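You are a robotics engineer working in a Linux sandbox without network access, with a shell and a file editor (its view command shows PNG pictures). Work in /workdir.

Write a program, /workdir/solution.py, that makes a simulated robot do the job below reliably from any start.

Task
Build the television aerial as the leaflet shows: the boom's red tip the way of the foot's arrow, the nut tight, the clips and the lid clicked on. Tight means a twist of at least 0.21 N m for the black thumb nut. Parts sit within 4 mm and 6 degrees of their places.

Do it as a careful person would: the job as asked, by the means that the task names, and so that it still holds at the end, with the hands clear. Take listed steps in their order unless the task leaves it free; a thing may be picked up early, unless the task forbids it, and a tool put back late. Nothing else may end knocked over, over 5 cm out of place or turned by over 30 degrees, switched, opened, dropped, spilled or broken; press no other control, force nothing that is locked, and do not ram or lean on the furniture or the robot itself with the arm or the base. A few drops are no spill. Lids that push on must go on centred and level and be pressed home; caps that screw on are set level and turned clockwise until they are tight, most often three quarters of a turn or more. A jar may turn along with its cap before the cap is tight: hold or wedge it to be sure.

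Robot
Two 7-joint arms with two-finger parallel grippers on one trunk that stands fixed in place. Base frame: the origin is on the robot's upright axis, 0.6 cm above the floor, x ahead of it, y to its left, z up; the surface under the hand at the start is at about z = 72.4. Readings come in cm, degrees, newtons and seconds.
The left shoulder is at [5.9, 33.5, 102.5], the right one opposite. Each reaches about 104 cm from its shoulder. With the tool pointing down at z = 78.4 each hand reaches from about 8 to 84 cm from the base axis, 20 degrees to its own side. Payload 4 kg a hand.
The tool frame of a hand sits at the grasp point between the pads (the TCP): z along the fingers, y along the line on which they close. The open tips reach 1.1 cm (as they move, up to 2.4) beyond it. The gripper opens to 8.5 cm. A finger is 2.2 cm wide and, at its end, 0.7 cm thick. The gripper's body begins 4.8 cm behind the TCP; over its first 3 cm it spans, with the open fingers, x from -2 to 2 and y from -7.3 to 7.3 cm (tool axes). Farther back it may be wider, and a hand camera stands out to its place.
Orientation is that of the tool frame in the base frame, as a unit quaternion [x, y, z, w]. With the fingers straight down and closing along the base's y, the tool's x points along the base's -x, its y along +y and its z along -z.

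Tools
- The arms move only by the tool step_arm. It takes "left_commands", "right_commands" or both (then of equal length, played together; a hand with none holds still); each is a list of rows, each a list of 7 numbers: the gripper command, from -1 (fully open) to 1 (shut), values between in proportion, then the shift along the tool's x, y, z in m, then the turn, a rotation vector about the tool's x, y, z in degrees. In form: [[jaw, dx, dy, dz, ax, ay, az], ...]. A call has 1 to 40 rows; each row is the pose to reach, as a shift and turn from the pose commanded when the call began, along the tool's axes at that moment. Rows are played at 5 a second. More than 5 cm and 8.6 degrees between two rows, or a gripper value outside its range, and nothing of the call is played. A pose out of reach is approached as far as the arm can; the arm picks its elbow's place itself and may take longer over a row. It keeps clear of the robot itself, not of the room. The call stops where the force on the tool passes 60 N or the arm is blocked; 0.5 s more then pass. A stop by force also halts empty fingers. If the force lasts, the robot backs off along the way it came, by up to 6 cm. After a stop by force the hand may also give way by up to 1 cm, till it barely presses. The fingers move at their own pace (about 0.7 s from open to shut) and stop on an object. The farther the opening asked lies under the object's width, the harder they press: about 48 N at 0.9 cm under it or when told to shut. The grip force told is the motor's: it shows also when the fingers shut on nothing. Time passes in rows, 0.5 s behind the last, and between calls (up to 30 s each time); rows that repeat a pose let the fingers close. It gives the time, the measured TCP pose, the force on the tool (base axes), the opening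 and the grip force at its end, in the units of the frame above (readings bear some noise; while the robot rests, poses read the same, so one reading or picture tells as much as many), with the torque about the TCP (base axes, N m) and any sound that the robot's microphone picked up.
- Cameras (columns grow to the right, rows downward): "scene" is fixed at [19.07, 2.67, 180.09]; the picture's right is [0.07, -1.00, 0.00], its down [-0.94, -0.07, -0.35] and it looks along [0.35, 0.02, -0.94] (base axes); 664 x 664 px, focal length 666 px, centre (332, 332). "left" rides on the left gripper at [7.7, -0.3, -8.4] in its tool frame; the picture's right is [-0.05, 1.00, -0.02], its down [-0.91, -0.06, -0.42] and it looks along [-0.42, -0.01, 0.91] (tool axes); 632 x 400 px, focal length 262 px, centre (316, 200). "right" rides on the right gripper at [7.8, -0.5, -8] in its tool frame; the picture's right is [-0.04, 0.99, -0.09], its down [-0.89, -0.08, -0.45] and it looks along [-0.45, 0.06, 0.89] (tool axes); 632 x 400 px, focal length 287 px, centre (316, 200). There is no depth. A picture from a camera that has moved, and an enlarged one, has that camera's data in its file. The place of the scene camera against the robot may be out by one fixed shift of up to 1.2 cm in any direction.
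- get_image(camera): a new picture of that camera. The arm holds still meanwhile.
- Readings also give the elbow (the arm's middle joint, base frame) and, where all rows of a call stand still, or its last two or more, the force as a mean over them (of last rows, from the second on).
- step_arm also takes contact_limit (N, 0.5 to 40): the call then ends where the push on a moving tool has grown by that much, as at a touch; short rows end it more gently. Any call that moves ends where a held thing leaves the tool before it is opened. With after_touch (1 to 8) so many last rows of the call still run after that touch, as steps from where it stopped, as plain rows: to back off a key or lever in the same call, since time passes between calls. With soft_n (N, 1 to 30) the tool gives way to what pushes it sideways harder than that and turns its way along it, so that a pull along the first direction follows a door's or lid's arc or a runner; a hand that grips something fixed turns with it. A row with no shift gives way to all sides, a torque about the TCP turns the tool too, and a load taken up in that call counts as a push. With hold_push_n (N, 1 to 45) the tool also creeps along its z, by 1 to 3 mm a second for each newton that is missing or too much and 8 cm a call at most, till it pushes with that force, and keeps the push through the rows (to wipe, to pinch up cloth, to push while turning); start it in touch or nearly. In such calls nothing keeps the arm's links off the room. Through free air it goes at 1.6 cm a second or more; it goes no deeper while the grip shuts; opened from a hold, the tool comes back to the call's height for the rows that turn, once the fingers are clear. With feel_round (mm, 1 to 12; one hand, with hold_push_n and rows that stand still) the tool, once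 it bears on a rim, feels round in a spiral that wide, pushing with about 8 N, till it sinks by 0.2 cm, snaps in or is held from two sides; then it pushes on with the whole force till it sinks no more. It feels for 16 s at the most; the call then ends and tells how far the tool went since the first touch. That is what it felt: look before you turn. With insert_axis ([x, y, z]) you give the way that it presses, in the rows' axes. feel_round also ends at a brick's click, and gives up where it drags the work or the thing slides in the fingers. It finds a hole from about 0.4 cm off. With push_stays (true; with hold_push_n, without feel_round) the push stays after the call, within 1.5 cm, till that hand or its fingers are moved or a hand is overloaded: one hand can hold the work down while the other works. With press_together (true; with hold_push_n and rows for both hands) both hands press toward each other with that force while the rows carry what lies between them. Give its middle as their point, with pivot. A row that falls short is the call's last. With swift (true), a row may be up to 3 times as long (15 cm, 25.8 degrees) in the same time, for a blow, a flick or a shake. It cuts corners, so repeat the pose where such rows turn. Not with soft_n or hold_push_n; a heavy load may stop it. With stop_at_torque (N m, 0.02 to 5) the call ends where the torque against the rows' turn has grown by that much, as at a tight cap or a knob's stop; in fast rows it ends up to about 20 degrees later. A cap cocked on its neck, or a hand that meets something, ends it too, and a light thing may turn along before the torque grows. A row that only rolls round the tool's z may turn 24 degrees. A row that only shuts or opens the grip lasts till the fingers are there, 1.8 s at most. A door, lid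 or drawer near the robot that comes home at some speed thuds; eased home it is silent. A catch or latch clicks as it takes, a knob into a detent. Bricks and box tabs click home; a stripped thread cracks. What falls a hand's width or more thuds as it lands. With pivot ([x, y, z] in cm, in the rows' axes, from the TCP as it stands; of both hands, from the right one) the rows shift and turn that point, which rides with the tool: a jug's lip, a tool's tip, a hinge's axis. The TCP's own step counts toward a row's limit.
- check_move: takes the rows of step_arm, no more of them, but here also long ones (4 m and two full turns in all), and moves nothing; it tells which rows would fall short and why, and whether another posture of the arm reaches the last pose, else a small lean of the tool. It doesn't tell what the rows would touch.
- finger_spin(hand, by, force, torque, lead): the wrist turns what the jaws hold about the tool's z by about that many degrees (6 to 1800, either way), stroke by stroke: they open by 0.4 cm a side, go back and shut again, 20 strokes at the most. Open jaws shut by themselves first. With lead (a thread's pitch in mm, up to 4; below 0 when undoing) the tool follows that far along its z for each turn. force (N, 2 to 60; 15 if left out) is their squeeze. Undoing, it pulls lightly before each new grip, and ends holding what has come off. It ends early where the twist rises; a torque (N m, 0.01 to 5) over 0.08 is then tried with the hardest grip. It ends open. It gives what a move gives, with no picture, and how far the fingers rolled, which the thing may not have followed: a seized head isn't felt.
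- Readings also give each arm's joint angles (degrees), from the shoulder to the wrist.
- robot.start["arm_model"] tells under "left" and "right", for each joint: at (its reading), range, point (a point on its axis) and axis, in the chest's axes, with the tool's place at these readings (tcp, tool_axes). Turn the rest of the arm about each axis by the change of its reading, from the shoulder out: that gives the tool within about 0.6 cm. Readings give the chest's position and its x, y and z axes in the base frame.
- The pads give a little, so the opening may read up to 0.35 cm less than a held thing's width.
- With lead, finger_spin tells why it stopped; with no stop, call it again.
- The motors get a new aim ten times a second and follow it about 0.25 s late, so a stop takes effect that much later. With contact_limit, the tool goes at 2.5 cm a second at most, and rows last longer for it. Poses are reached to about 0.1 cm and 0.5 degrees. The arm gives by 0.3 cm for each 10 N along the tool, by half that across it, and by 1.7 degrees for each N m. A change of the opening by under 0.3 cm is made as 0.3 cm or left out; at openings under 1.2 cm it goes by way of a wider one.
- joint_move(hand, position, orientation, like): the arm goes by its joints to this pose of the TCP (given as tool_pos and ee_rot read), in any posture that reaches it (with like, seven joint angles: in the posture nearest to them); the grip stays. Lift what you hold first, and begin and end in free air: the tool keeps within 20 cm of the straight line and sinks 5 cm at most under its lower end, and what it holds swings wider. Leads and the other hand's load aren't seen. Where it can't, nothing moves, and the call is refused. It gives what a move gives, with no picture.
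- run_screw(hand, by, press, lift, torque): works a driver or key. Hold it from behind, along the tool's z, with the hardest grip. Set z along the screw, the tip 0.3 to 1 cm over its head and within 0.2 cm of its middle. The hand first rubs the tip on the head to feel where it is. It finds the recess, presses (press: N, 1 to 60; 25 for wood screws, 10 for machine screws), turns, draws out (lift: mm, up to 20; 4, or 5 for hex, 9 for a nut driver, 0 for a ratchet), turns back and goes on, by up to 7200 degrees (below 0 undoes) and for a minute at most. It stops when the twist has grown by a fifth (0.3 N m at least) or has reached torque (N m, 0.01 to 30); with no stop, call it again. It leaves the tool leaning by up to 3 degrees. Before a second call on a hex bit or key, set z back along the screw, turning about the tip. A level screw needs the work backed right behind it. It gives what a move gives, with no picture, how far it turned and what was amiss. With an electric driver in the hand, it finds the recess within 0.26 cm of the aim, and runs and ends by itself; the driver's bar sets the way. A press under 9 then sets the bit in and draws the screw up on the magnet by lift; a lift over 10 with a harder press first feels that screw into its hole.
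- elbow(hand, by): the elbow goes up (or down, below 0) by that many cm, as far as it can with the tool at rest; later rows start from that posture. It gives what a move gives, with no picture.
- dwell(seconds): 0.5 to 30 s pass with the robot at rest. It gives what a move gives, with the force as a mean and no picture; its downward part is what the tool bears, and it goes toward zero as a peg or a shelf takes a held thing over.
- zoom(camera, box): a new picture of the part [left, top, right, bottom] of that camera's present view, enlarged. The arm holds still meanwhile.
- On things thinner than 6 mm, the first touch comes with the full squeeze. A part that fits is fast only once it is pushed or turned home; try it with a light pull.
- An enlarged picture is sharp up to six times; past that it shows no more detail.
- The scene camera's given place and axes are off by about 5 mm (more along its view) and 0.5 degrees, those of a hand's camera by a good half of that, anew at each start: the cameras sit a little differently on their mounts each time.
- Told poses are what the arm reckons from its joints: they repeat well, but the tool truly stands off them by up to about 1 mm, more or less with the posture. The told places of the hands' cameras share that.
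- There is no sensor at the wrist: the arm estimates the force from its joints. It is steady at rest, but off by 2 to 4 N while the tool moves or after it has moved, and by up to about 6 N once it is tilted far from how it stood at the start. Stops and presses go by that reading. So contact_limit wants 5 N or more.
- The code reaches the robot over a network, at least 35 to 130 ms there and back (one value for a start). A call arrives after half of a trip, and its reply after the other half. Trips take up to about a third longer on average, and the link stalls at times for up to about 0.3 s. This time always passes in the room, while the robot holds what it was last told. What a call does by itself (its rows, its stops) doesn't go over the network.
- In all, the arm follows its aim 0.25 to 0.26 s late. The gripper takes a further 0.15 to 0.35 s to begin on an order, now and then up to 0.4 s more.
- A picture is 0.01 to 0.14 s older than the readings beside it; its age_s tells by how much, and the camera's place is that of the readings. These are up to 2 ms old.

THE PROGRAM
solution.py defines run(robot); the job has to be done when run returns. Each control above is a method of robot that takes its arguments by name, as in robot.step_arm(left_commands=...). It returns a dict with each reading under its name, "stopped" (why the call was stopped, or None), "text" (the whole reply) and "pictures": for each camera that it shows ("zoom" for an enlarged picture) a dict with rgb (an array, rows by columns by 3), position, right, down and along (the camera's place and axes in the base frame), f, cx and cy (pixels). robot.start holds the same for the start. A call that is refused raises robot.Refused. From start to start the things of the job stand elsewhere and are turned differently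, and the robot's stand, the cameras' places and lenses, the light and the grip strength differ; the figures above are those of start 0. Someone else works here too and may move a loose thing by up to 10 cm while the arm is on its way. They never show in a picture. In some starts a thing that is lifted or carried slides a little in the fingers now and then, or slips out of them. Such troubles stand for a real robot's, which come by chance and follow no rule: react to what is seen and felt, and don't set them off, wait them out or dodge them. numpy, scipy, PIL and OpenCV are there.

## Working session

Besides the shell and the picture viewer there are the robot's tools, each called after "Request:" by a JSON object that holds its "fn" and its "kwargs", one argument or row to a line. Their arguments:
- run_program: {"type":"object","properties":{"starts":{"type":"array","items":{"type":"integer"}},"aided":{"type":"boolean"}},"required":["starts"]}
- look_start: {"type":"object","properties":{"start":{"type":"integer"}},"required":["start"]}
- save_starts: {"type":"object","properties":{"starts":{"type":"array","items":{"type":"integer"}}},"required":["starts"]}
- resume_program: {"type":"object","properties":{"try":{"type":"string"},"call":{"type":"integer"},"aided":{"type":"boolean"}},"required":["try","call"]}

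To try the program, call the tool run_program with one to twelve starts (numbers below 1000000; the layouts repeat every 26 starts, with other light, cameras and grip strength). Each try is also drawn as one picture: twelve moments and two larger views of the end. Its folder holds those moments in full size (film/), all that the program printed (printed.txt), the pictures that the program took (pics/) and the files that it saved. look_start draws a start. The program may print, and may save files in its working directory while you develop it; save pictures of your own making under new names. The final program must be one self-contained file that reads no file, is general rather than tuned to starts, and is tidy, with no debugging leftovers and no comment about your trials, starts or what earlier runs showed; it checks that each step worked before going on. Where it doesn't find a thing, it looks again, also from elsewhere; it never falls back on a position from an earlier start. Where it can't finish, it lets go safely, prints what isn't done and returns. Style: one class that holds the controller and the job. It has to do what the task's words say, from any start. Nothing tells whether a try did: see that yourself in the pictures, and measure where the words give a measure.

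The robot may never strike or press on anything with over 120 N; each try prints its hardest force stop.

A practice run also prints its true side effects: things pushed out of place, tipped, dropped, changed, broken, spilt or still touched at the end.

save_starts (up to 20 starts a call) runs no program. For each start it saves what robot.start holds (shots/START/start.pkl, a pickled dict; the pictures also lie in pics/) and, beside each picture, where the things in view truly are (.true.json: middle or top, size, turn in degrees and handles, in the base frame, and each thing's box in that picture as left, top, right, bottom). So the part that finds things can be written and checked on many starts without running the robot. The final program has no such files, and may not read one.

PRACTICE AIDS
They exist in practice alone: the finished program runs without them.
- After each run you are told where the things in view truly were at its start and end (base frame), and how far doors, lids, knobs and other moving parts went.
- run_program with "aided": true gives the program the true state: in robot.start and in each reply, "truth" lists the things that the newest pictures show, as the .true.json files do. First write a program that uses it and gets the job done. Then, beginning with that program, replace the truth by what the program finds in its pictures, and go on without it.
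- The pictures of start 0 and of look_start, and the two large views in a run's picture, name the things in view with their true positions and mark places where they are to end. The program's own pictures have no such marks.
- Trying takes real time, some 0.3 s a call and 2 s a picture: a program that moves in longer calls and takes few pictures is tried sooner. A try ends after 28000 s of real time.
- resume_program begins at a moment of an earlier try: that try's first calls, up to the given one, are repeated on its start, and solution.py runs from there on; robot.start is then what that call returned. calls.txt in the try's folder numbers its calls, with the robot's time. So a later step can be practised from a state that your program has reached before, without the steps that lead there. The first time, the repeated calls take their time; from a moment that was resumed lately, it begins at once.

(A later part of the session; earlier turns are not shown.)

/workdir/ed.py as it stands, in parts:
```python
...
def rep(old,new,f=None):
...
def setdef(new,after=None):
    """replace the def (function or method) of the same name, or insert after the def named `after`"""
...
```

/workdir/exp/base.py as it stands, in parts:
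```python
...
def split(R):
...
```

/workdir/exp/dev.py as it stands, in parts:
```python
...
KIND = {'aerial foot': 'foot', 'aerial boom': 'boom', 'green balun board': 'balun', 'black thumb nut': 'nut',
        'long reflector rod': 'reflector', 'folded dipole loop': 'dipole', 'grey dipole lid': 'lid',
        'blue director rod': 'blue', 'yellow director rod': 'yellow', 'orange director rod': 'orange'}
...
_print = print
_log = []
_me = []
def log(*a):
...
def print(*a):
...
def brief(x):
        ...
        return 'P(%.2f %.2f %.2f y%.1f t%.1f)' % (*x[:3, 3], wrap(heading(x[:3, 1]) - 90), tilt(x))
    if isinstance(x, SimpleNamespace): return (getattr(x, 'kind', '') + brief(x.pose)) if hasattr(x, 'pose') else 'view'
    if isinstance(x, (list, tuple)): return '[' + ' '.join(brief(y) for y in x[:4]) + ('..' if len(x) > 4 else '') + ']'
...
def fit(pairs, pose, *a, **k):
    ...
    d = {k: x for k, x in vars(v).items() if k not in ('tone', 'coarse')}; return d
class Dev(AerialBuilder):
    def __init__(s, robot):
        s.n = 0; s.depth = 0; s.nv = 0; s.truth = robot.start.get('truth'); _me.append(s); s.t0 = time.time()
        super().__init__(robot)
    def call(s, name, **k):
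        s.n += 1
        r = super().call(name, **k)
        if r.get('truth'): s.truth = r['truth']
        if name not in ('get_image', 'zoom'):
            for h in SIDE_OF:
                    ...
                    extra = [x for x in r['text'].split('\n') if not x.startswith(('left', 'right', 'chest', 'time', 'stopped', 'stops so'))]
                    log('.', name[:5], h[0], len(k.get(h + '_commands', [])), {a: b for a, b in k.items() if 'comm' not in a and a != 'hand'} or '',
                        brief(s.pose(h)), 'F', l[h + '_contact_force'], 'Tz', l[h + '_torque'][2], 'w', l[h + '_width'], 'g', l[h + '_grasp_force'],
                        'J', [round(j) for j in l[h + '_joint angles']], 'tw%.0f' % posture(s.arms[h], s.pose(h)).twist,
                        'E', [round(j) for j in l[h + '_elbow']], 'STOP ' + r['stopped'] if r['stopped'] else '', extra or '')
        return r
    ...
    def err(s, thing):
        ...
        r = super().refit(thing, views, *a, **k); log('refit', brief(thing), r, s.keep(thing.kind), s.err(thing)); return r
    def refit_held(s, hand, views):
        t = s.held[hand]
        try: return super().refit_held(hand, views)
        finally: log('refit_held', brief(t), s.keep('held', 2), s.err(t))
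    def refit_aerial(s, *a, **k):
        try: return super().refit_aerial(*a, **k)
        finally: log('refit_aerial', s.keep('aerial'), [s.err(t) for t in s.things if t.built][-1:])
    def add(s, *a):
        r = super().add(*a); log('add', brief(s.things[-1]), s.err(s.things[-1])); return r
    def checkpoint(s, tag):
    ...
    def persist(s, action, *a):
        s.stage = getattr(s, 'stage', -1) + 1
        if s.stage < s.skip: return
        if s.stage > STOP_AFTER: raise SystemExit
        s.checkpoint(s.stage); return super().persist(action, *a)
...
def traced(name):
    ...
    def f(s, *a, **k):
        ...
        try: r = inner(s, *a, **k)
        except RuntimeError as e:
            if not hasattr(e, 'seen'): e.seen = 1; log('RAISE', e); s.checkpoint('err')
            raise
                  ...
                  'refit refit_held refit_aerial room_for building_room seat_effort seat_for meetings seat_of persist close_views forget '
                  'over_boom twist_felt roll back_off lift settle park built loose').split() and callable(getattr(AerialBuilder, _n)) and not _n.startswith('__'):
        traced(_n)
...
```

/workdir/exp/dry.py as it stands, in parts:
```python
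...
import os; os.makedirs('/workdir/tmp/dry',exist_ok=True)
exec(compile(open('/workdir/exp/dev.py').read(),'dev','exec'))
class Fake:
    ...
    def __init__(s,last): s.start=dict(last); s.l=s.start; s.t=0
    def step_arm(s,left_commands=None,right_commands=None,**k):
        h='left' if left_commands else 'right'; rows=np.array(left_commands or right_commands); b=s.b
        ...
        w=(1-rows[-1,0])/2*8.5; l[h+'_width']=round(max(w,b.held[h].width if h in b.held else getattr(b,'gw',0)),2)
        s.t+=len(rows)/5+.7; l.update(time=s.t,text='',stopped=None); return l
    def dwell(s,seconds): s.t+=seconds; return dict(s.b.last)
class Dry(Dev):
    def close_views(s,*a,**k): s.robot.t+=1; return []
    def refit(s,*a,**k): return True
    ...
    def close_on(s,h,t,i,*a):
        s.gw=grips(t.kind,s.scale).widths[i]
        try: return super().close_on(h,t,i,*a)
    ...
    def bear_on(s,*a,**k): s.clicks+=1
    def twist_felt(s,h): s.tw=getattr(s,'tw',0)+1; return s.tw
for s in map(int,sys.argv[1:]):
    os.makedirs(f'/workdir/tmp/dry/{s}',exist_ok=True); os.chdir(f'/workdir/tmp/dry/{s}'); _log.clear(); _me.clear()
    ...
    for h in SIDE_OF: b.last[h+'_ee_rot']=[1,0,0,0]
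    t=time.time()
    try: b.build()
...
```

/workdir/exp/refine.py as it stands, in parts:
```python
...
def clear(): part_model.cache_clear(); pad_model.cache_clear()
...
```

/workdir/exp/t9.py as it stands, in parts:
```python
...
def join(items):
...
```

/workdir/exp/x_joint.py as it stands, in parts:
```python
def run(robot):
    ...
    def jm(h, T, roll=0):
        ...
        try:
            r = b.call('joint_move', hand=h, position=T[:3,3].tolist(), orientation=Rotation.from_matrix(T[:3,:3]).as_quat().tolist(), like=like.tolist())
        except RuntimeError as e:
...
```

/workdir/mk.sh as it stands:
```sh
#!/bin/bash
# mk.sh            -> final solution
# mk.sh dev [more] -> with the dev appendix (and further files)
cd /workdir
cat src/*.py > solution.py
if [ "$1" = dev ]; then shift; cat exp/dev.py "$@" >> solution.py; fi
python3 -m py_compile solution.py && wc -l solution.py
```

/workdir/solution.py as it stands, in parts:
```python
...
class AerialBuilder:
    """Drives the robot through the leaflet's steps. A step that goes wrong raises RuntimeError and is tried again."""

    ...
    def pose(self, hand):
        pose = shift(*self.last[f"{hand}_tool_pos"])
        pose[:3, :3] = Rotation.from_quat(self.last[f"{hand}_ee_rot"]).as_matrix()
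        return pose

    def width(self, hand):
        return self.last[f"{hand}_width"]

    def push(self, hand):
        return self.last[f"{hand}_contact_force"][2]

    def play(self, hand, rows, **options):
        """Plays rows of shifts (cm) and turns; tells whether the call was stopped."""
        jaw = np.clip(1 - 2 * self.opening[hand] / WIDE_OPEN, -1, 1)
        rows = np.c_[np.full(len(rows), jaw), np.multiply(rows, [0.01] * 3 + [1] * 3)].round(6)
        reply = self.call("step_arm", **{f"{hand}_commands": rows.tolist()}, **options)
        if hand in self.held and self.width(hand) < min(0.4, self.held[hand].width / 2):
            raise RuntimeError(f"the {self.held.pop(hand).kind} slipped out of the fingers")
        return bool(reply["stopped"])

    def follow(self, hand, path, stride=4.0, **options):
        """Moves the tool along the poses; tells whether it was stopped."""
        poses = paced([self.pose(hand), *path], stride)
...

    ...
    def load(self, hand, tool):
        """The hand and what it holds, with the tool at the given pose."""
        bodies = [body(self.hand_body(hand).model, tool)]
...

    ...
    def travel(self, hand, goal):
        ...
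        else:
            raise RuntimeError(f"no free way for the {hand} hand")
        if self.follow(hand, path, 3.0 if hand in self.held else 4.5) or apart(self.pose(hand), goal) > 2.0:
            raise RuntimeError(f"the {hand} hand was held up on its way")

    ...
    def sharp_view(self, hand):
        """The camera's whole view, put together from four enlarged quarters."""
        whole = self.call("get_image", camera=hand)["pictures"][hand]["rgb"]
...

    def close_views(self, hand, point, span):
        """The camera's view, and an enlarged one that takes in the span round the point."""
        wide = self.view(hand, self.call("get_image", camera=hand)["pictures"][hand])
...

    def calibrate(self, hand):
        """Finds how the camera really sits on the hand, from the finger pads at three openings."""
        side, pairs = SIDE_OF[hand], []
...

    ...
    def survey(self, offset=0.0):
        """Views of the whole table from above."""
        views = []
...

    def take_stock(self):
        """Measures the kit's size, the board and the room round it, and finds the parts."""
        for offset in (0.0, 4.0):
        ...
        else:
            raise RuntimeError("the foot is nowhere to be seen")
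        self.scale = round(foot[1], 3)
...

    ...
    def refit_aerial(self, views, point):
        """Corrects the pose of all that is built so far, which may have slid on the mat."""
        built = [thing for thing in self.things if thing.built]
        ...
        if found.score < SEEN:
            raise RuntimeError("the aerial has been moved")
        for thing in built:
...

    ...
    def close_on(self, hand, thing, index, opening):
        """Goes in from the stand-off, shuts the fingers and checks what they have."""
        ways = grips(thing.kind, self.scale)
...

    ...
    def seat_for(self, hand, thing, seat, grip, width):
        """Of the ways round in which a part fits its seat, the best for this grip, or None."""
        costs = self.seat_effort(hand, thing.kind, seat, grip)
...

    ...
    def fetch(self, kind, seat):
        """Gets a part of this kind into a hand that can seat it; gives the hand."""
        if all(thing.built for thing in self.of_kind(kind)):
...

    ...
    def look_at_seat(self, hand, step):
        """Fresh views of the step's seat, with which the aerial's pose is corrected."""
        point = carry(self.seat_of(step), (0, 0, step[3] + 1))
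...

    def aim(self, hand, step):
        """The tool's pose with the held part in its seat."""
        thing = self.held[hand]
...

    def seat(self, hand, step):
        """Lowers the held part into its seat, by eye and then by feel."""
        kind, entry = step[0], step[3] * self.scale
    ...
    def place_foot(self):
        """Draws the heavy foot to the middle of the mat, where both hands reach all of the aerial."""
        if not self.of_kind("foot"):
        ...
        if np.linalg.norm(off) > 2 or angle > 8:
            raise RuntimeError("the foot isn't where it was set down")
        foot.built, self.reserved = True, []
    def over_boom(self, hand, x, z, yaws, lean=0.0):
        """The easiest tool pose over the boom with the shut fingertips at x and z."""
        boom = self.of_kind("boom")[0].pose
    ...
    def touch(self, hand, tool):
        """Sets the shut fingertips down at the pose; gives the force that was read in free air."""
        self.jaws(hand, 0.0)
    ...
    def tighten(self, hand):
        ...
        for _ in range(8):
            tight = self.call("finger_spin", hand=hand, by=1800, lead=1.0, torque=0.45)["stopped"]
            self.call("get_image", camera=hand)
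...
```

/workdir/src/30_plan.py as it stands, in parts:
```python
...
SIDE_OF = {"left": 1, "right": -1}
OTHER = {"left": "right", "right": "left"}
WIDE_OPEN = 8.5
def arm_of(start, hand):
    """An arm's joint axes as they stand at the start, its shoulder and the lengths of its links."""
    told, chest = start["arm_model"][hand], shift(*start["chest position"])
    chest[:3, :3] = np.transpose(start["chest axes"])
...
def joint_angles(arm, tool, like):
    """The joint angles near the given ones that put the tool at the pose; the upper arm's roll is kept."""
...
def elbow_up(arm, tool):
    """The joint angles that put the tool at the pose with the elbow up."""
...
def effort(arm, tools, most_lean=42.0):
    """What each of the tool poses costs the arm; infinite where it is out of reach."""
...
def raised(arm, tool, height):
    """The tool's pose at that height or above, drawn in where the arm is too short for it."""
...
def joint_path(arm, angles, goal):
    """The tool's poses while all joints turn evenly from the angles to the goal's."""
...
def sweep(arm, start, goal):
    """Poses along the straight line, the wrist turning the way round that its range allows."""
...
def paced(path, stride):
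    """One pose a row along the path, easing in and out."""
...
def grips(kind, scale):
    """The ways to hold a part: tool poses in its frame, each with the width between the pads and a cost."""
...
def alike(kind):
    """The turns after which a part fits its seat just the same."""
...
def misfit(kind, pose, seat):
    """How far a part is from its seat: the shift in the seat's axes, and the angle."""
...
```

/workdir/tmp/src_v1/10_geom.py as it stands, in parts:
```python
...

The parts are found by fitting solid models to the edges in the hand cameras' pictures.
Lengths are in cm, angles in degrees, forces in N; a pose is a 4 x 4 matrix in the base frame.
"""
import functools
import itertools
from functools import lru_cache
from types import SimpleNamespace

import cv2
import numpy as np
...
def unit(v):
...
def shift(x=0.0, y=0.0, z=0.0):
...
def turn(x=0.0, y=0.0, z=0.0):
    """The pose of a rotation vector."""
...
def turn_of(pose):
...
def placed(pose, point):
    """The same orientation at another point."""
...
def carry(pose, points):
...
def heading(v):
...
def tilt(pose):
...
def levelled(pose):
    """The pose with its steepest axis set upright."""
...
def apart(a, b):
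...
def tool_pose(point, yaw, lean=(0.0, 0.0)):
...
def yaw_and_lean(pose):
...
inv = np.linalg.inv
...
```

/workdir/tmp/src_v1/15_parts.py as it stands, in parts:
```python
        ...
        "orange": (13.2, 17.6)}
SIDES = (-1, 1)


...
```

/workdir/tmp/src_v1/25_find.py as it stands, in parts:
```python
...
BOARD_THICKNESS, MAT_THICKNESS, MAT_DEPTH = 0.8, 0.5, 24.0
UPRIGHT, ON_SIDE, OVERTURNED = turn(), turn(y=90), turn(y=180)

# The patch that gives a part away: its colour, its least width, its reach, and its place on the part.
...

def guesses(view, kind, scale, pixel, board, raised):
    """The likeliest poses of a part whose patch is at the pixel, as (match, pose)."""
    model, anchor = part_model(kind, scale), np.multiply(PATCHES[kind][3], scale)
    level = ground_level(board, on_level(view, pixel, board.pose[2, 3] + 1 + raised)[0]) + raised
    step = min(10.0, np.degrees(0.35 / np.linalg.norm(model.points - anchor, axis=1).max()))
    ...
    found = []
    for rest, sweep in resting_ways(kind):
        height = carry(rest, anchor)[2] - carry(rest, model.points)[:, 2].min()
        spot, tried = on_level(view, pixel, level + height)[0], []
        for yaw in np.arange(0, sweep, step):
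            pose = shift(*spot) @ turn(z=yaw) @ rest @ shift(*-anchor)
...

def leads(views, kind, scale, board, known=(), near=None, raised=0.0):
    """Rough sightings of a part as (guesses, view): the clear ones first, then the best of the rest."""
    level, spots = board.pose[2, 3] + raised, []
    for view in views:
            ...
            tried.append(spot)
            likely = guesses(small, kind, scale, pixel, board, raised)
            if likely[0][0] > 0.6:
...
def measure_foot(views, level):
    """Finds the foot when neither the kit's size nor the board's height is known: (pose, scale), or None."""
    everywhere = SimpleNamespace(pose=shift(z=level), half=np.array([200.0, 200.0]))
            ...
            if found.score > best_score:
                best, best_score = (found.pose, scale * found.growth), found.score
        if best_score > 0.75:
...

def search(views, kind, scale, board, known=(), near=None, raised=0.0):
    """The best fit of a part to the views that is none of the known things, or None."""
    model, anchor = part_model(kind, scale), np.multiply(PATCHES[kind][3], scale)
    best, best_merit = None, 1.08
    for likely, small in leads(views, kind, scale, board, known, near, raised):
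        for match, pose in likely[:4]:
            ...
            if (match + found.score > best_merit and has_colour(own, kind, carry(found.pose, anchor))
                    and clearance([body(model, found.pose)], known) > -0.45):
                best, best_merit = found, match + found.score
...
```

```bash
cd /workdir && cat > src/40_job.py <<'EOF'
# ---------------------------------------------------------------- the controller and the job

ROUGH_LEVEL = 73.5  # the table's height, give or take 2 cm, till the board is measured
STAND_OFF = 6.5  # how far short of a grip the hand stops to look
SEEN = 0.58  # the score from which a fit counts
NUT_TORQUE = 0.45
TRIES = 7

# A step of the leaflet: the part, what it goes on, its seat there, and how far above the seat it enters.
Step = namedtuple("Step", "kind base seat entry")
STEPS = [Step("boom", "foot", (0, 0, 5.5), 2.6), Step("nut", "foot", (0, 0, 7.0), 1.1),
         *[Step(kind, "boom", (RIBS[kind][0], 0, 0.45), 1.1) for kind in ("dipole", "reflector")],
         Step("balun", "dipole", (0, 0, 1.93), 1.4), Step("lid", "dipole", (0, 0, 2.85), 0.6),
         *[Step(kind, "boom", (x, 0, 0.45), 1.1) for kind in ("blue", "yellow", "orange") for x in RIBS[kind]]]


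class AerialBuilder:
    """Drives the robot through the leaflet's steps. A step that goes wrong raises RuntimeError and is tried again."""

    def __init__(self, robot):
        self.robot, self.last = robot, dict(robot.start)
        self.arms = {hand: arm_of(robot.start, hand) for hand in SIDE_OF}
        self.opening = dict.fromkeys(SIDE_OF, WIDE_OPEN)
        self.mount_error = {hand: np.eye(4) for hand in SIDE_OF}
        self.held = {}
        self.parts, self.reserved, self.mirages = [], [], []
        self.board = self.site = self.scale = self.room = None
        self.clicks = self.setbacks = 0
        self.aerial_moved = False

    # ------------------------------------------------------------ what is known of the parts

    def part(self, kind):
        return next(part for part in self.parts if part.kind == kind)

    def known(self, *apart_from):
        return [part for part in self.parts if part.known and all(part is not other for other in apart_from)]

    def built(self):
        return [part for part in self.parts if part.built]

    def lose(self, part, how):
        part.known = False
        raise RuntimeError(f"the {part.kind} {how}")

    # ------------------------------------------------------------ readings and moves

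    def call(self, name, **arguments):
        """Calls a control of the robot, and keeps track of clicks and of what the hands hold."""
        reply = getattr(self.robot, name)(**arguments)
        self.last.update(reply)
        self.clicks += any(sound in str(reply.get("heard")) for sound in ("snap", "click"))
        for hand, part in list(self.held.items()):
            part.pose = self.pose(hand) @ inv(part.grip)
            if self.width(hand) < 0.25 or "left the tool" in str(reply["stopped"]):
                self.lose(self.held.pop(hand), "slipped out of the fingers")
        return reply

    def pose(self, hand):
        pose = shift(*self.last[f"{hand}_tool_pos"])
        pose[:3, :3] = Rotation.from_quat(self.last[f"{hand}_ee_rot"]).as_matrix()
        return pose

    def width(self, hand):
        return self.last[f"{hand}_width"]

    def push(self, hand):
        return self.last[f"{hand}_contact_force"][2]

    def play(self, hand, rows, **options):
        """Plays rows of shifts (cm) and turns; tells whether the call was stopped."""
        jaw = np.clip(1 - 2 * self.opening[hand] / WIDE_OPEN, -1, 1)
        rows = np.c_[np.full(len(rows), jaw), np.multiply(rows, [0.01] * 3 + [1] * 3)].round(6)
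        return bool(self.call("step_arm", **{f"{hand}_commands": rows.tolist()}, **options)["stopped"])

    def follow(self, hand, path, stride=3.0, **options):
        """Moves the tool along the poses; tells whether it was stopped."""
        poses = paced([self.pose(hand), *path], stride)
        for chunk in np.array_split(poses, -(-len(poses) // 21)):
            steps = inv(self.pose(hand)) @ chunk
            if np.linalg.norm(steps[0, :3, 3]) > 4.9 or np.linalg.norm(turn_of(steps[0])) > 8.4:
                steps = [*paced([np.eye(4), steps[0]], 3.0), *steps[1:]]
            if self.play(hand, [[*step[:3, 3], *turn_of(step)] for step in steps], **options):
                return True
        return False

    def swing(self, hand, path):
        """Goes to the path's end by the joints, which keeps the elbow up; tells whether it was stopped."""
        goal = path[-1]
        try:
            return bool(self.call("joint_move", hand=hand, position=goal[:3, 3].tolist(),
                                  orientation=Rotation.from_matrix(goal[:3, :3]).as_quat().tolist(),
                                  like=elbow_up(self.arms[hand], goal).tolist())["stopped"])
        except self.robot.Refused:
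            return self.follow(hand, path)

    def feel(self, hand, goal, force=6.0, stride=0.35):
        """Moves gently toward the goal; tells whether it met something."""
        return self.follow(hand, [goal], stride, contact_limit=force)

    def jaws(self, hand, opening):
        if abs(opening - self.opening[hand]) > 0.05:
            self.opening[hand] = opening
            self.play(hand, np.zeros((2, 6)))

    def back_off(self, hand, way=STAND_OFF):
        self.follow(hand, [self.pose(hand) @ shift(z=-way)], 2.0)

    def lift(self, hand, height):
        self.follow(hand, [shift(z=height) @ self.pose(hand)], 1.2)

    # ------------------------------------------------------------ keeping clear

    def floor(self, sunk=0.0):
        return body(self.room.floor, self.board.pose @ shift(z=-BOARD_THICKNESS - sunk))

    def hand_body(self, hand):
        return body(hand_model(round(self.width(hand), 1)), self.pose(hand))

    def obstacles(self, apart_from):
        return self.known(apart_from) + [self.room]

    def load(self, hand, tool):
        """The hand and what it holds, with the tool at the given pose."""
        bodies = [body(self.hand_body(hand).model, tool)]
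        if hand in self.held:
            bodies.append(body(self.held[hand].model, tool @ inv(self.held[hand].grip)))
        return bodies

    def route(self, hand, goal):
        """The lowest free way from above the tool to above the goal, as joint paths.

        Where there is no room to turn on the way, the hand turns in mid-table.
        """
        arm, start, others = self.arms[hand], self.pose(hand), [self.hand_body(OTHER[hand])]
        if self.room is not None:
            others += self.obstacles(self.held.get(hand)) + [self.board, self.floor()]
        ends = min(clearance(self.load(hand, pose), others) for pose in (shift(z=1.5) @ start, goal))
        margin, (low, high) = np.clip(ends - 0.3, 0.3, 1.8), sorted((start[2, 3], goal[2, 3]))
        middle = np.r_[48.0, 14.0 * arm.side, low]
        for vias in ([], [placed(start, middle), placed(goal, middle)]):
            for height in (low, *np.arange(high, max(high, ROUGH_LEVEL + 26) + 7, 3.0)):
                stops = [raised(arm, stop, height) for stop in (start, *vias, goal)]
                angles = [joint_angles(arm, stops[0], self.last[f"{hand}_joint angles"])]
                angles += [elbow_up(arm, stop) for stop in stops[1:-1]]
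                paths = [joint_path(arm, *leg) for leg in zip(angles, stops[1:])]
                if all(clearance(self.load(hand, pose), others, margin) >= margin for path in paths for pose in path):
                    return paths
        raise RuntimeError(f"no free way for the {hand} hand")

    def travel(self, hand, goal):
        """Takes the hand through free air to the goal."""
        paths = self.route(hand, goal)
        if (apart(self.pose(hand), paths[0][0]) > 0.3 and self.follow(hand, paths[0][:1])
                or any(self.swing(hand, path) for path in paths)
                or apart(self.pose(hand), goal) > 0.3 and self.follow(hand, [goal])
                or apart(self.pose(hand), goal) > 2.0):
            raise RuntimeError(f"the {hand} hand was held up on its way")

    def park(self, hand):
        goal = tool_pose((40, 42, 103) if hand == "left" else (62, -29, 104), 0)
        if apart(self.pose(hand), goal) > 3:
            self.travel(hand, goal)

    # ------------------------------------------------------------ looking

    def view(self, hand, picture):
        camera = shift(*picture["position"])
        camera[:3, :3] = Rotation.from_matrix(np.c_[picture["right"], picture["down"], picture["along"]]).as_matrix()
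        fingers = body(hand_model(round(self.width(hand), 1), False), self.pose(hand))
        return make_view(picture, hand, camera @ self.mount_error[hand], [fingers, self.hand_body(OTHER[hand])])

    def zoom(self, hand, corner, size):
        return self.call("zoom", camera=hand, box=np.r_[corner, corner + size].astype(int).tolist())["pictures"]["zoom"]

    def sharp_view(self, hand):
        """The camera's whole view, put together from four enlarged quarters."""
        whole = self.call("get_image", camera=hand)["pictures"][hand]["rgb"]
        height, width = whole.shape[0] // 2, whole.shape[1] // 2
        rgb = np.zeros((4 * height, 4 * width, 3), np.float32)
        for x, y in ((width, height), (0, height), (width, 0), (0, 0)):
            quarter = self.zoom(hand, np.array([x, y]), (width, height))
            gain = whole[y:y + height, x:x + width].mean((0, 1)) / quarter["rgb"].mean((0, 1))
            rgb[2 * y:2 * (y + height), 2 * x:2 * (x + width)] = np.minimum(quarter["rgb"] * gain, 255)
        return self.view(hand, {**quarter, "rgb": rgb})

    def close_views(self, hand, point, span):
        """The camera's view, and an enlarged one that takes in the span round the point."""
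        wide = self.view(hand, self.call("get_image", camera=hand)["pictures"][hand])
        whole = np.array(wide.tone.shape[1::-1])
        size = whole * np.clip(span * wide.f / np.linalg.norm(point - wide.eye) / whole[1], 0.2, 0.7)
        corner = np.clip(project(wide, point) - size / 2, 0, whole - size)
        return [wide, self.view(hand, self.zoom(hand, corner, size))]

    def calibrate(self, hand):
        """Finds how the camera really sits on the hand, from the finger pads at three openings."""
        side, pairs = SIDE_OF[hand], []
        self.park(OTHER[hand])
        self.travel(hand, tool_pose((40, 12 * side, ROUGH_LEVEL + 13), -90 * side))
        for opening in (2.0, 5.0, WIDE_OPEN):
            self.jaws(hand, opening)
            view = self.sharp_view(hand)
            view.screens = []
            pairs.append((pad_model(self.width(hand)), view))
        tool = self.pose(hand)
        found = max((fit(pairs, tool @ shift(z=z), 0.3, 0.3, carry(inv(tool), view.eye)) for z in (0, -0.4, 0.4)),
                    key=lambda found: found.score)
        if found.score > 0.75:
            self.mount_error[hand] = self.mount_error[hand] @ inv(view.camera) @ tool @ inv(found.pose) @ view.camera

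    def overlook(self, hand, x, y, yaw=0.0):
        self.park(OTHER[hand])
        self.travel(hand, tool_pose((x, y, ROUGH_LEVEL + 30), yaw, (8 + x / 7, 0)))
        self.jaws(hand, WIDE_OPEN)
        return self.sharp_view(hand)

    def survey(self, offset=0.0):
        """Views of the whole table from above."""
        return [self.overlook(hand, x - offset, y + offset, -4 * offset)
                for hand, inner, outer in (("right", -8, -29), ("left", 14, 36))
                for x, y in ((36, (inner + outer) / 2), (54, inner), (71, inner), (71, outer), (54, outer))]

    def views_over(self, point):
        """Views from above of the table round the point."""
        x, y = np.clip(point[0] - 6, 32, 66), np.clip(point[1], -22, 40)
        return [self.overlook("left" if y > 3 else "right", x + ahead, y + aside)
                for ahead, aside in ((5, -7), (-3, 0), (5, 8))]

    def take_stock(self):
        """Measures the kit's size, the board and the room round it, and finds the parts."""
        views = self.survey(2.0 * (self.setbacks % 3))
        foot = measure_foot(views, ROUGH_LEVEL)
        if foot is None:
            raise RuntimeError("the foot is nowhere to be seen")
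        board = self.board = find_board(views, foot.pose[2, 3])
        depth, length = board.half
        board.model = make_model([box(depth, length, (-BOARD_THICKNESS, 0))], pitch=1.0)
        self.room = find_room(views, board)
        self.room.floor = make_model([box(100, 100, (-20, 0))], pitch=30.0)
        site = board.pose @ shift(-depth - 12.5, 0, -BOARD_THICKNESS) @ turn(z=90)
        self.site = site @ shift((3.0 - site[1, 3]) / site[1, 0])
        self.scale = round(foot.scale, 3)
        boom = search(views, "boom", self.scale, board)
        if boom is not None:
            sized = fit([(part_model("boom", self.scale), view) for view in views], boom.pose, 0.2, 0.2, stretch=0.01)
            self.scale = round(self.scale * (1 + 2 * sized.growth) / 3, 3)
        self.parts = [SimpleNamespace(kind=kind, model=part_model(kind, self.scale), pose=None, known=False,
                                      hunted=False, built=False, clicks=np.inf, presses=0)
                      for kind in PATCHES for _ in RIBS.get(kind, [0])]
        self.part("foot").pose, self.part("foot").known = foot.pose, True
        for part in self.parts[1:]:
            self.find(part, views)

    def find(self, part, views, **options):
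        """Seeks a part in wide views; tells whether it was found."""
        found = search(views, part.kind, self.scale, self.board, self.known(), mirages=self.mirages, **options)
        if found is not None:
            part.pose, part.known = found.pose, True
        return part.known

    def hunt(self, part):
        """Looks for a missing part, however it lies: from above where it was last, then all over the table."""
        near, part.pose, part.hunted = None if part.pose is None else part.pose[:3, 3], None, True
        looks = [partial(self.views_over, near)] * (near is not None) + [partial(self.survey, 4.0), self.survey]
        heights = [0.0] + [7.0 * self.scale] * self.part("boom").built
        for look in looks:
            views = look()
            if any(self.find(part, views, near=near, tumbled=True, height=height) for height in heights):
                return
        self.mirages = []
        raise RuntimeError(f"the {part.kind} is nowhere to be seen")

    def move_aerial(self, motion):
        for part in self.built():
            part.pose = motion @ part.pose

    def hunt_aerial(self):
        """Finds what is built so far after it has been moved."""
        base = self.part("boom" if self.part("boom").built else "foot")
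        found = search(self.views_over(base.pose[:3, 3]), base.kind, self.scale, self.board,
                       height=base.pose[2, 3] - self.site[2, 3])
        if found is not None:
            self.move_aerial(found.pose @ inv(base.pose))
        self.aerial_moved = False

    def refit(self, part, views, slack=0.25, angle=3.0, least=SEEN):
        """Corrects a part's pose; tells whether the views show it there."""
        others = [other for other in self.known(part) if apart(other.pose, part.pose) < 25]
        pairs = [(part.model, screened(view, others)) for view in views]
        found = fit(pairs, part.pose, slack, tilt_doubt(part.kind, angle), middle_of(part.model))
        seen = found.count >= 40 and found.score > least
        if seen:
            part.pose = found.pose
        return seen

    def refit_held(self, hand, views, sideways=0.05):
        """Measures how the held part sits between the pads now."""
        part, tool = self.held[hand], self.pose(hand)
        pinch = carry(part.grip, (0, 0, tip_reach(part.width) - 0.6))
        roll = 4.0 if part.width < 1 else 0.5
        found = max((fit([(part.model, view) for view in views], part.pose, (slack, sideways, slack),
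                         (roll, 12 * slack, 10 * sideways), pinch, axes=tool[:3, :3]) for slack in (0.15, 0.6)),
                    key=lambda found: round(found.score, 2))
        if found.score < SEEN:
            raise RuntimeError(f"the {part.kind} has shifted in the fingers")
        part.pose, part.grip = found.pose, inv(found.pose) @ tool

    def refit_aerial(self, views, point):
        """Corrects the pose of all that is built so far, which may have slid on the mat."""
        frame, loose = shift(*point), self.known(*self.built())
        pairs = [(joined(self.built(), frame), screened(view, loose)) for view in views]
        found = fit(pairs, frame, (0.35, 0.35, 0.08), (0.1, 0.1, 1.5))
        if found.score < SEEN - 0.03 * self.setbacks:
            self.aerial_moved = True
            raise RuntimeError("the aerial has been moved")
        self.move_aerial(found.pose @ inv(frame))

    def inspect(self, hand, part):
        """Checks from close by that a loose part is where it was, and corrects its neighbours' poses too."""
        self.jaws(hand, WIDE_OPEN)
        span = min(np.ptp(part.model.points, axis=0).max() + 3, 14)
        views = self.close_views(hand, carry(part.pose, middle_of(part.model)), span)
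        hunted, part.hunted = part.hunted, False
        if not self.refit(part, views, least=0.45 if hunted else SEEN):
            self.mirages += [body(part.model, part.pose)] * hunted
            self.lose(part, "isn't where it was")
        for other in self.known(part):
            if not other.built and clearance([other], [part], 5) < 5:
                self.refit(other, views[:1], 0.15, 2.0)

    # ------------------------------------------------------------ taking and putting down

    def room_for(self, part, pose, grip, opening):
        """How clear of everything the hand stays on its way in to a grip on the part at the pose."""
        sunk = self.board.pose[2, 3] - carry(pose, part.model.points)[:, 2].min()
        ground = [self.floor(np.clip(sunk - BOARD_THICKNESS, 0, MAT_THICKNESS)),
                  body(self.board.model, self.board.pose @ shift(z=-np.clip(sunk, 0, 0.3) * (sunk < 0.4)))]
        hands = [body(hand_model(round(opening, 1)), pose @ grip @ shift(z=-back)) for back in (0, 1.5, 4)]
        if clearance(hands[:1], ground, 0.15) < 0.15 or clearance(hands[:1], [body(part.model, pose)], 0.1) < 0.1:
            return -1.0
        return clearance(hands, self.obstacles(part), 1.0)

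    def plan_grip(self, part, onward=None, suits=None):
        """The best grip on a loose part as (hand, index, opening), or None.

        onward(hand) gives each grip's cost for what is to follow; suits(hand, grip, width) has the last word.
        """
        ways, options = grips(part.kind, self.scale), []
        for hand, arm in self.arms.items():
            costs = ways.costs + effort(arm, part.pose @ ways.poses, 42.0 if self.setbacks < 2 else 58.0)
            costs += onward(hand) if onward else 0.0
            options += [(costs[index], hand, index) for index in np.flatnonzero(costs < np.inf)]
        best, least = None, np.inf
        for cost, hand, index in sorted(options):
            if cost >= least:
                break
            for play, toll in ((1.5, 0.0), (0.9, 0.6)):
                grip, width = ways.poses[index], ways.widths[index]
                room = self.room_for(part, part.pose, grip, width + play)
                total = cost + toll + 4 * (1 - room) ** 2
                if room > 0.1 and total < least and (suits is None or suits(hand, grip, width) is not None):
                    best, least = (hand, index, width + play), total
        return best

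    def close_on(self, hand, part, index, opening):
        """Goes in from the stand-off, shuts the fingers and checks what they have."""
        ways = grips(part.kind, self.scale)
        goal, width = part.pose @ ways.poses[index], ways.widths[index]
        self.jaws(hand, opening)
        self.follow(hand, [goal @ shift(z=-2.8)], 1.5)
        if self.feel(hand, goal, 6.0, 0.45):
            self.back_off(hand, 0.3)
        if apart(self.pose(hand), goal) > 0.55:
            raise RuntimeError(f"the fingers met something over the {part.kind}")
        self.jaws(hand, 0.0)
        if not max(width - 0.4, 0.3) < self.width(hand) < width + 0.3:
            self.jaws(hand, opening)
            raise RuntimeError(f"the fingers missed the {part.kind}")
        off = inv(goal) @ self.pose(hand)
        part.grip, part.width = ways.poses[index] @ shift(off[0, 3], 0, off[2, 3]), width

    def take(self, part, plan):
        """Looks closely at a loose part and grips it as plan() says; gives the hand."""
        for _ in range(4):
            choice = plan()
            if choice is None:
                raise RuntimeError(f"no way to grip the {part.kind}")
            hand, index, opening = choice
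            grip = grips(part.kind, self.scale).poses[index]
            self.park(OTHER[hand])
            self.travel(hand, part.pose @ grip @ shift(z=-STAND_OFF))
            self.inspect(hand, part)
            if self.room_for(part, part.pose, grip, opening) > 0.05:
                self.close_on(hand, part, index, opening)
                self.held[hand] = part
                return hand
        raise RuntimeError(f"no room for the fingers at the {part.kind}")

    def pick_up(self, part, plan):
        """Takes a part and lifts it, unless something holds it down; gives the hand."""
        hand = self.take(part, plan)
        start = self.pose(hand)
        if self.feel(hand, shift(z=4.0) @ start, 10.0, 0.5):
            self.follow(hand, [start], 0.5)
            self.let_go(hand)
            raise RuntimeError(f"the {part.kind} is caught")
        return hand

    def let_go(self, hand, play=1.2):
        part = self.held.pop(hand)
        self.jaws(hand, max(self.width(hand), part.width) + play)
        self.back_off(hand)

    def set_down(self, hand):
        """Puts the held part down at a free place."""
        self.park(OTHER[hand])
        goal = self.free_place(hand) @ self.held[hand].grip
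        self.travel(hand, shift(z=2.5) @ goal)
        self.feel(hand, shift(z=-0.15) @ goal)
        self.let_go(hand)

    def free_place(self, hand):
        """A pose for the held part on the board or the mat, clear of the others and easy to reach."""
        part, arm, (depth, length) = self.held[hand], self.arms[hand], self.board.half
        hanging = tool_pose(np.zeros(3), yaw_and_lean(self.pose(hand))[0]) @ inv(part.grip)
        flat = placed(inv(self.board.pose) @ levelled(hanging), np.zeros(3))
        flat = shift(z=-carry(flat, part.model.points)[:, 2].min()) @ flat
        yaws = [0, *(np.arange(0, 360, 45) - heading(flat[:3, 1]))]
        spots = np.array([shift(x, y, -BOARD_THICKNESS * (x < -depth)) @ turn(z=yaw) @ flat for yaw in yaws
                          for x in np.arange(2.5 - depth - MAT_DEPTH, depth, 2.5) for y in np.arange(-36, 37, 3)])
        poses = self.board.pose @ spots
        costs = (effort(arm, poses @ part.grip) + np.linalg.norm((poses - part.pose)[:, :3, 3], axis=1) / 25
                 + np.linalg.norm((poses - part.pose)[:, :3, 1], axis=1) / 2)
        others = self.obstacles(part) + self.reserved + [self.building_room(11)] * (part.kind != "boom")
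        for margin in (3.5, 1.5):
            for index in feasible(costs):
                x, y, _ = carry(spots[index], part.model.points).T
                on_mat = 1 - depth - MAT_DEPTH < x.min() and x.max() < -depth - 1
                if (np.abs(y).max() < length - 1 and (on_mat or np.abs(x).max() < depth - 0.5)
                        and clearance([body(part.model, poses[index])], others, margin) >= margin
                        and self.room_for(part, shift(z=0.8) @ poses[index], part.grip, part.width + 1.5) > 0.8):
                    return poses[index]
        raise RuntimeError(f"no free place for the {part.kind}")

    def building_room(self, half_width):
        return body(make_model([box(23, half_width, (0, 12))], scale=self.scale, pitch=1.0), self.site)

    def move_aside(self, part, depth=0):
        self.uncover(part, depth)
        self.set_down(self.pick_up(part, partial(self.plan_grip, part)))

    def uncover(self, part, depth=0):
        """Moves away what lies over a part, and then its nearest neighbours till the fingers have room."""
        loose = self.known(part, self.part("foot"), *self.built())
        rising = [body(part.model, shift(z=z) @ part.pose) for z in np.arange(0.6, 3.1, 0.4)]
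        for other in sorted(loose, key=lambda other: clearance(rising, [other], 4)):
            room = clearance(rising, [other], 4)
            if depth < 2 and (room < -0.25 or room < 4 and self.plan_grip(part) is None):
                self.move_aside(other, depth + 1)

    # ------------------------------------------------------------ bringing a part to its seat

    def seat_of(self, step):
        return self.part(step.base).pose @ shift(*np.multiply(step.seat, self.scale))

    def seat_effort(self, kind, seat, hand, grip):
        return np.array([effort(self.arms[hand], seat @ same @ grip, 3.0 if kind == "nut" else 33.0)
                         for same in alike(kind)])

    def seat_for(self, part, seat, hand, grip, width):
        """Of the ways round in which a part fits its seat, the best for this grip, or None."""
        for index in feasible(self.seat_effort(part.kind, seat, hand, grip)):
            pose = seat @ alike(part.kind)[index]
            if self.room_for(part, pose @ shift(z=0.4 if part.kind == "balun" else 0.1), grip, width + 0.7) > 0.05:
                return pose
        return None

    def meeting_for(self, part, seat, giver, grip, width):
        """Where and by which grip the other hand can take the part over to seat it: (pose, index), or None."""
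        taker, ways = OTHER[giver], grips(part.kind, self.scale)
        points, offers = [carry(self.site, (-3, -17, height)) for height in (11, 14, 17, 21, 25)], []
        for index in np.flatnonzero((ways.widths > 1.2) & (ways.poses[:, 2, 2] < -0.999)):
            poses = meetings(grip, ways.poses[index], SIDE_OF[giver], points)
            costs = (effort(self.arms[giver], poses @ grip, 105) + poses[:, 2, 3] / 3
                     + effort(self.arms[taker], poses @ ways.poses[index], 105) + 3 * ways.costs[index])
            offers.append((costs.min(), index, poses[feasible(costs)]))
        giving = [body(hand_model(round(width + play, 1)), grip) for play in (0, 1.8)]
        for _, index, poses in sorted(offers, key=lambda offer: offer[0]):
            taking = [body(hand_model(round(min(ways.widths[index] + play, WIDE_OPEN), 1)),
                           ways.poses[index] @ shift(z=-back))
                      for play, back in ((0, 0), (1.6, 0), (1.6, 2), (WIDE_OPEN, STAND_OFF))]
            if (clearance(taking, giving, 0.2) >= 0.2
                    and self.seat_for(part, seat, taker, ways.poses[index], ways.widths[index]) is not None):
                for pose in poses:
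                    group = [body(one.model, pose @ one.pose) for one in giving + taking] + [body(part.model, pose)]
                    if clearance(group, self.obstacles(part) + [self.board, self.floor()], 2.0) >= 2.0:
                        return pose, index
        return None

    def plan_fetch(self, part, seat):
        """A grip with which a part can be seated, or be handed over if it doesn't lie upright."""
        ways = grips(part.kind, self.scale)
        if tilt(part.pose) > 45:
            at_clip = np.abs((ways.poses @ [0, 0, 1.8, 1])[:, 1]) < 3.9 * self.scale * (part.kind in ROD_LENGTH)
            return self.plan_grip(part, lambda hand: np.where(at_clip, np.inf, 0.0),
                                  partial(self.meeting_for, part, seat))
        return self.plan_grip(part, lambda hand: self.seat_effort(part.kind, seat, hand, ways.poses).min(0),
                              partial(self.seat_for, part, seat))

    def hand_over(self, giver, seat):
        """The other hand takes the held part from its top; gives that hand."""
        part, taker = self.held[giver], OTHER[giver]
        meeting, ways = self.meeting_for(part, seat, giver, part.grip, part.width), grips(part.kind, self.scale)
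        if meeting is None:
            raise RuntimeError(f"the {part.kind} can't be handed over as it is held")
        pose, index = meeting
        self.travel(giver, pose @ part.grip)
        self.jaws(taker, WIDE_OPEN)
        self.travel(taker, part.pose @ ways.poses[index] @ shift(z=-STAND_OFF))
        self.refit_held(giver, self.close_views(taker, carry(part.pose, middle_of(part.model)), 10), 0.2)
        self.close_on(taker, part, index, ways.widths[index] + 1.6)
        self.held[taker] = self.held.pop(giver)
        self.jaws(giver, self.width(giver) + 1.8)
        self.back_off(giver)
        self.park(giver)
        return taker

    def fetch(self, kind, seat):
        """Gets a part of this kind into a hand that can seat it; gives the hand."""
        spare = [part for part in self.parts if part.kind == kind and not part.built]
        if not any(part.known for part in spare):
            self.hunt(spare[0])
        spare = sorted((part for part in spare if part.known), key=lambda part: apart(part.pose, seat))
        part = next((part for part in spare if self.plan_fetch(part, seat)), spare[0])
        self.uncover(part)
        if self.plan_fetch(part, seat) is None:
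            self.move_aside(part)
        hand = self.pick_up(part, partial(self.plan_fetch, part, seat))
        return self.hand_over(hand, seat) if tilt(part.pose) > 45 else hand

    def look_at_seat(self, hand, step):
        """Fresh views of the step's seat, with which the aerial's pose is corrected."""
        point = carry(self.seat_of(step), (0, 0, step.entry + 1))
        views = self.close_views(hand, point, 9)
        if hand in self.held:
            self.refit_held(hand, views)
        self.refit_aerial(views, point)
        self.refit(self.part(step.base), views, 0.08, 0.7)
        return views

    def aim(self, hand, step):
        """The tool's pose with the held part in its seat."""
        part, seat = self.held[hand], self.seat_of(step)
        pose = min((seat @ same for same in alike(part.kind)), key=lambda pose: np.abs(pose - part.pose).sum())
        if apart(part.pose, seat) > 8 or tilt(inv(pose) @ part.pose) > (3 if part.kind == "nut" else 12):
            pose = self.seat_for(part, seat, hand, part.grip, part.width)
        if pose is None:
            raise RuntimeError(f"the {part.kind} can't be seated as it is held")
        return pose @ part.grip

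    def lower_into(self, hand, step):
        """Lowers the held part into its seat, by eye and then by feel."""
        entry, proud = step.entry * self.scale, {"nut": 0.85, "balun": 0.75, "boom": 0.3}.get(step.kind, 0.35)
        for attempt in range(4):
            self.travel(hand, shift(z=entry + 1.8) @ self.aim(hand, step))
            self.look_at_seat(hand, step)
            goal = self.aim(hand, step)
            self.follow(hand, [shift(z=entry + 0.6) @ goal], 1.5)
            self.feel(hand, shift(z=-0.35) @ goal, 7.0, 0.2)
            left = self.pose(hand)[2, 3] - goal[2, 3]
            if left > proud and attempt and step.kind in ("boom", "nut"):
                self.play(hand, np.zeros((5, 6)), hold_push_n=9, feel_round=3)
                left = self.pose(hand)[2, 3] - goal[2, 3]
            if left < proud or self.clicks > self.held[hand].clicks:
                return
            self.lift(hand, entry + 1.8 - left)
        raise RuntimeError(f"the {step.kind} doesn't go into its seat")

    def seat(self, hand, step):
        """Seats the held part. If it slips out just over the seat, that is where it is looked for first."""
        part = self.held[hand]
        part.clicks, part.presses = self.clicks, 0
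        try:
            self.lower_into(hand, step)
        finally:
            if not part.known and apart(part.pose, self.seat_of(step)) < 5:
                part.pose, part.known = self.seat_of(step) @ shift(z=0.3), True

    def sits(self, part, step, proud=0.9):
        off, angle = misfit(part.kind, part.pose, self.seat_of(step))
        return np.linalg.norm(off[:2]) < 0.4 and abs(off[2]) < proud and angle < 6

    def check_seated(self, hand, part, step, proud):
        self.jaws(hand, WIDE_OPEN)
        views = self.look_at_seat(hand, step)
        part.pose = self.seat_of(step)
        if not self.refit(part, views, 0.2, 3.0):
            self.lose(part, "isn't in its seat")
        if not self.sits(part, step, proud):
            raise RuntimeError(f"the {part.kind} doesn't sit right")

    # ------------------------------------------------------------ making parts fast

    def over_boom(self, hand, x, z, yaws=(90, -90), lean=0.0):
        """The easiest tool pose over the boom with the shut fingertips at x and z."""
        spot = self.part("boom").pose @ shift(x * self.scale, 0, z * self.scale) @ turn(y=lean)
        tools = np.array([spot @ turn(z=yaw) @ turn(x=180) @ shift(z=-tip_reach(0)) for yaw in yaws])
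        return tools[effort(self.arms[hand], tools).argmin()]

    def top_of(self, part):
        """Where a seated part's top is along the boom and above it, and the hand on that side."""
        boom = self.part("boom").pose
        x, _, z = carry(inv(boom) @ part.pose, (0, 0, PRESS_HEIGHT.get(part.kind, 2.98) * self.scale)) / self.scale
        return x, z, "left" if x * boom[1, 0] > 0 else "right"

    def touch(self, hand, tool):
        """Sets the shut fingertips down at the pose; gives the force that was read in free air."""
        self.jaws(hand, 0.0)
        self.travel(hand, tool @ shift(z=-2.5))
        self.follow(hand, [tool @ shift(z=-1.0)], 1.5)
        free = self.push(hand)
        self.feel(hand, tool @ shift(z=0.5), 6.0, 0.2)
        return free

    def bear_on(self, hand, free, force, clicks=np.inf):
        """Pushes down, step by step, up to the force or till there have been more clicks than these."""
        for _ in range(12):
            lacking = force - (self.push(hand) - free)
            if lacking < 2 or self.clicks > clicks:
                break
            self.follow(hand, [shift(z=-min(0.4, lacking / 30)) @ self.pose(hand)], 0.2)

    def press(self, part):
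        """Presses a seated part till it clicks, the other hand keeping the aerial from tipping; gives the hand."""
        x, z, hand = self.top_of(part)
        helper, far_out = OTHER[hand], abs(x) > 10
        part.presses += 1
        self.park(helper)
        if far_out:
            rest = self.top_of(self.part("lid"))[:2] if x > 0 else (11.0, 1.5)
            self.bear_on(helper, self.touch(helper, self.over_boom(helper, *rest)), 14.0)
        self.bear_on(hand, self.touch(hand, self.over_boom(hand, x, z)), 42.0 + 5 * part.presses, part.clicks)
        self.back_off(hand, STAND_OFF + 1)
        if far_out:
            self.back_off(helper)
        return hand

    def tighten(self, hand):
        """Runs the held nut down the stud while the other hand holds the boom; tells whether it got tight."""
        nut, helper = self.held.pop(hand), OTHER[hand]
        end = SIDE_OF[helper] * np.sign(self.part("boom").pose[1, 0])
        hold = self.over_boom(helper, 17.0 * end, 0.1, [90 - 90 * end], 25 * end)
        self.jaws(helper, 4.0)
        self.travel(helper, hold @ shift(z=-4))
        self.feel(helper, hold)
        self.jaws(helper, 0.0)
        stops = 0
        for _ in range(7):
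            reason = str(self.call("finger_spin", hand=hand, by=1800, lead=1.0, torque=NUT_TORQUE)["stopped"])
            self.opening[hand] = self.width(hand)
            stops = stops + 1 if "torque asked for" in reason else 0
            if stops == 2 or "nothing" in reason:
                break
        self.jaws(hand, nut.width + 1.6)
        self.jaws(helper, 4.0)
        self.back_off(helper)
        self.back_off(hand)
        return stops > 0

    # ------------------------------------------------------------ the steps

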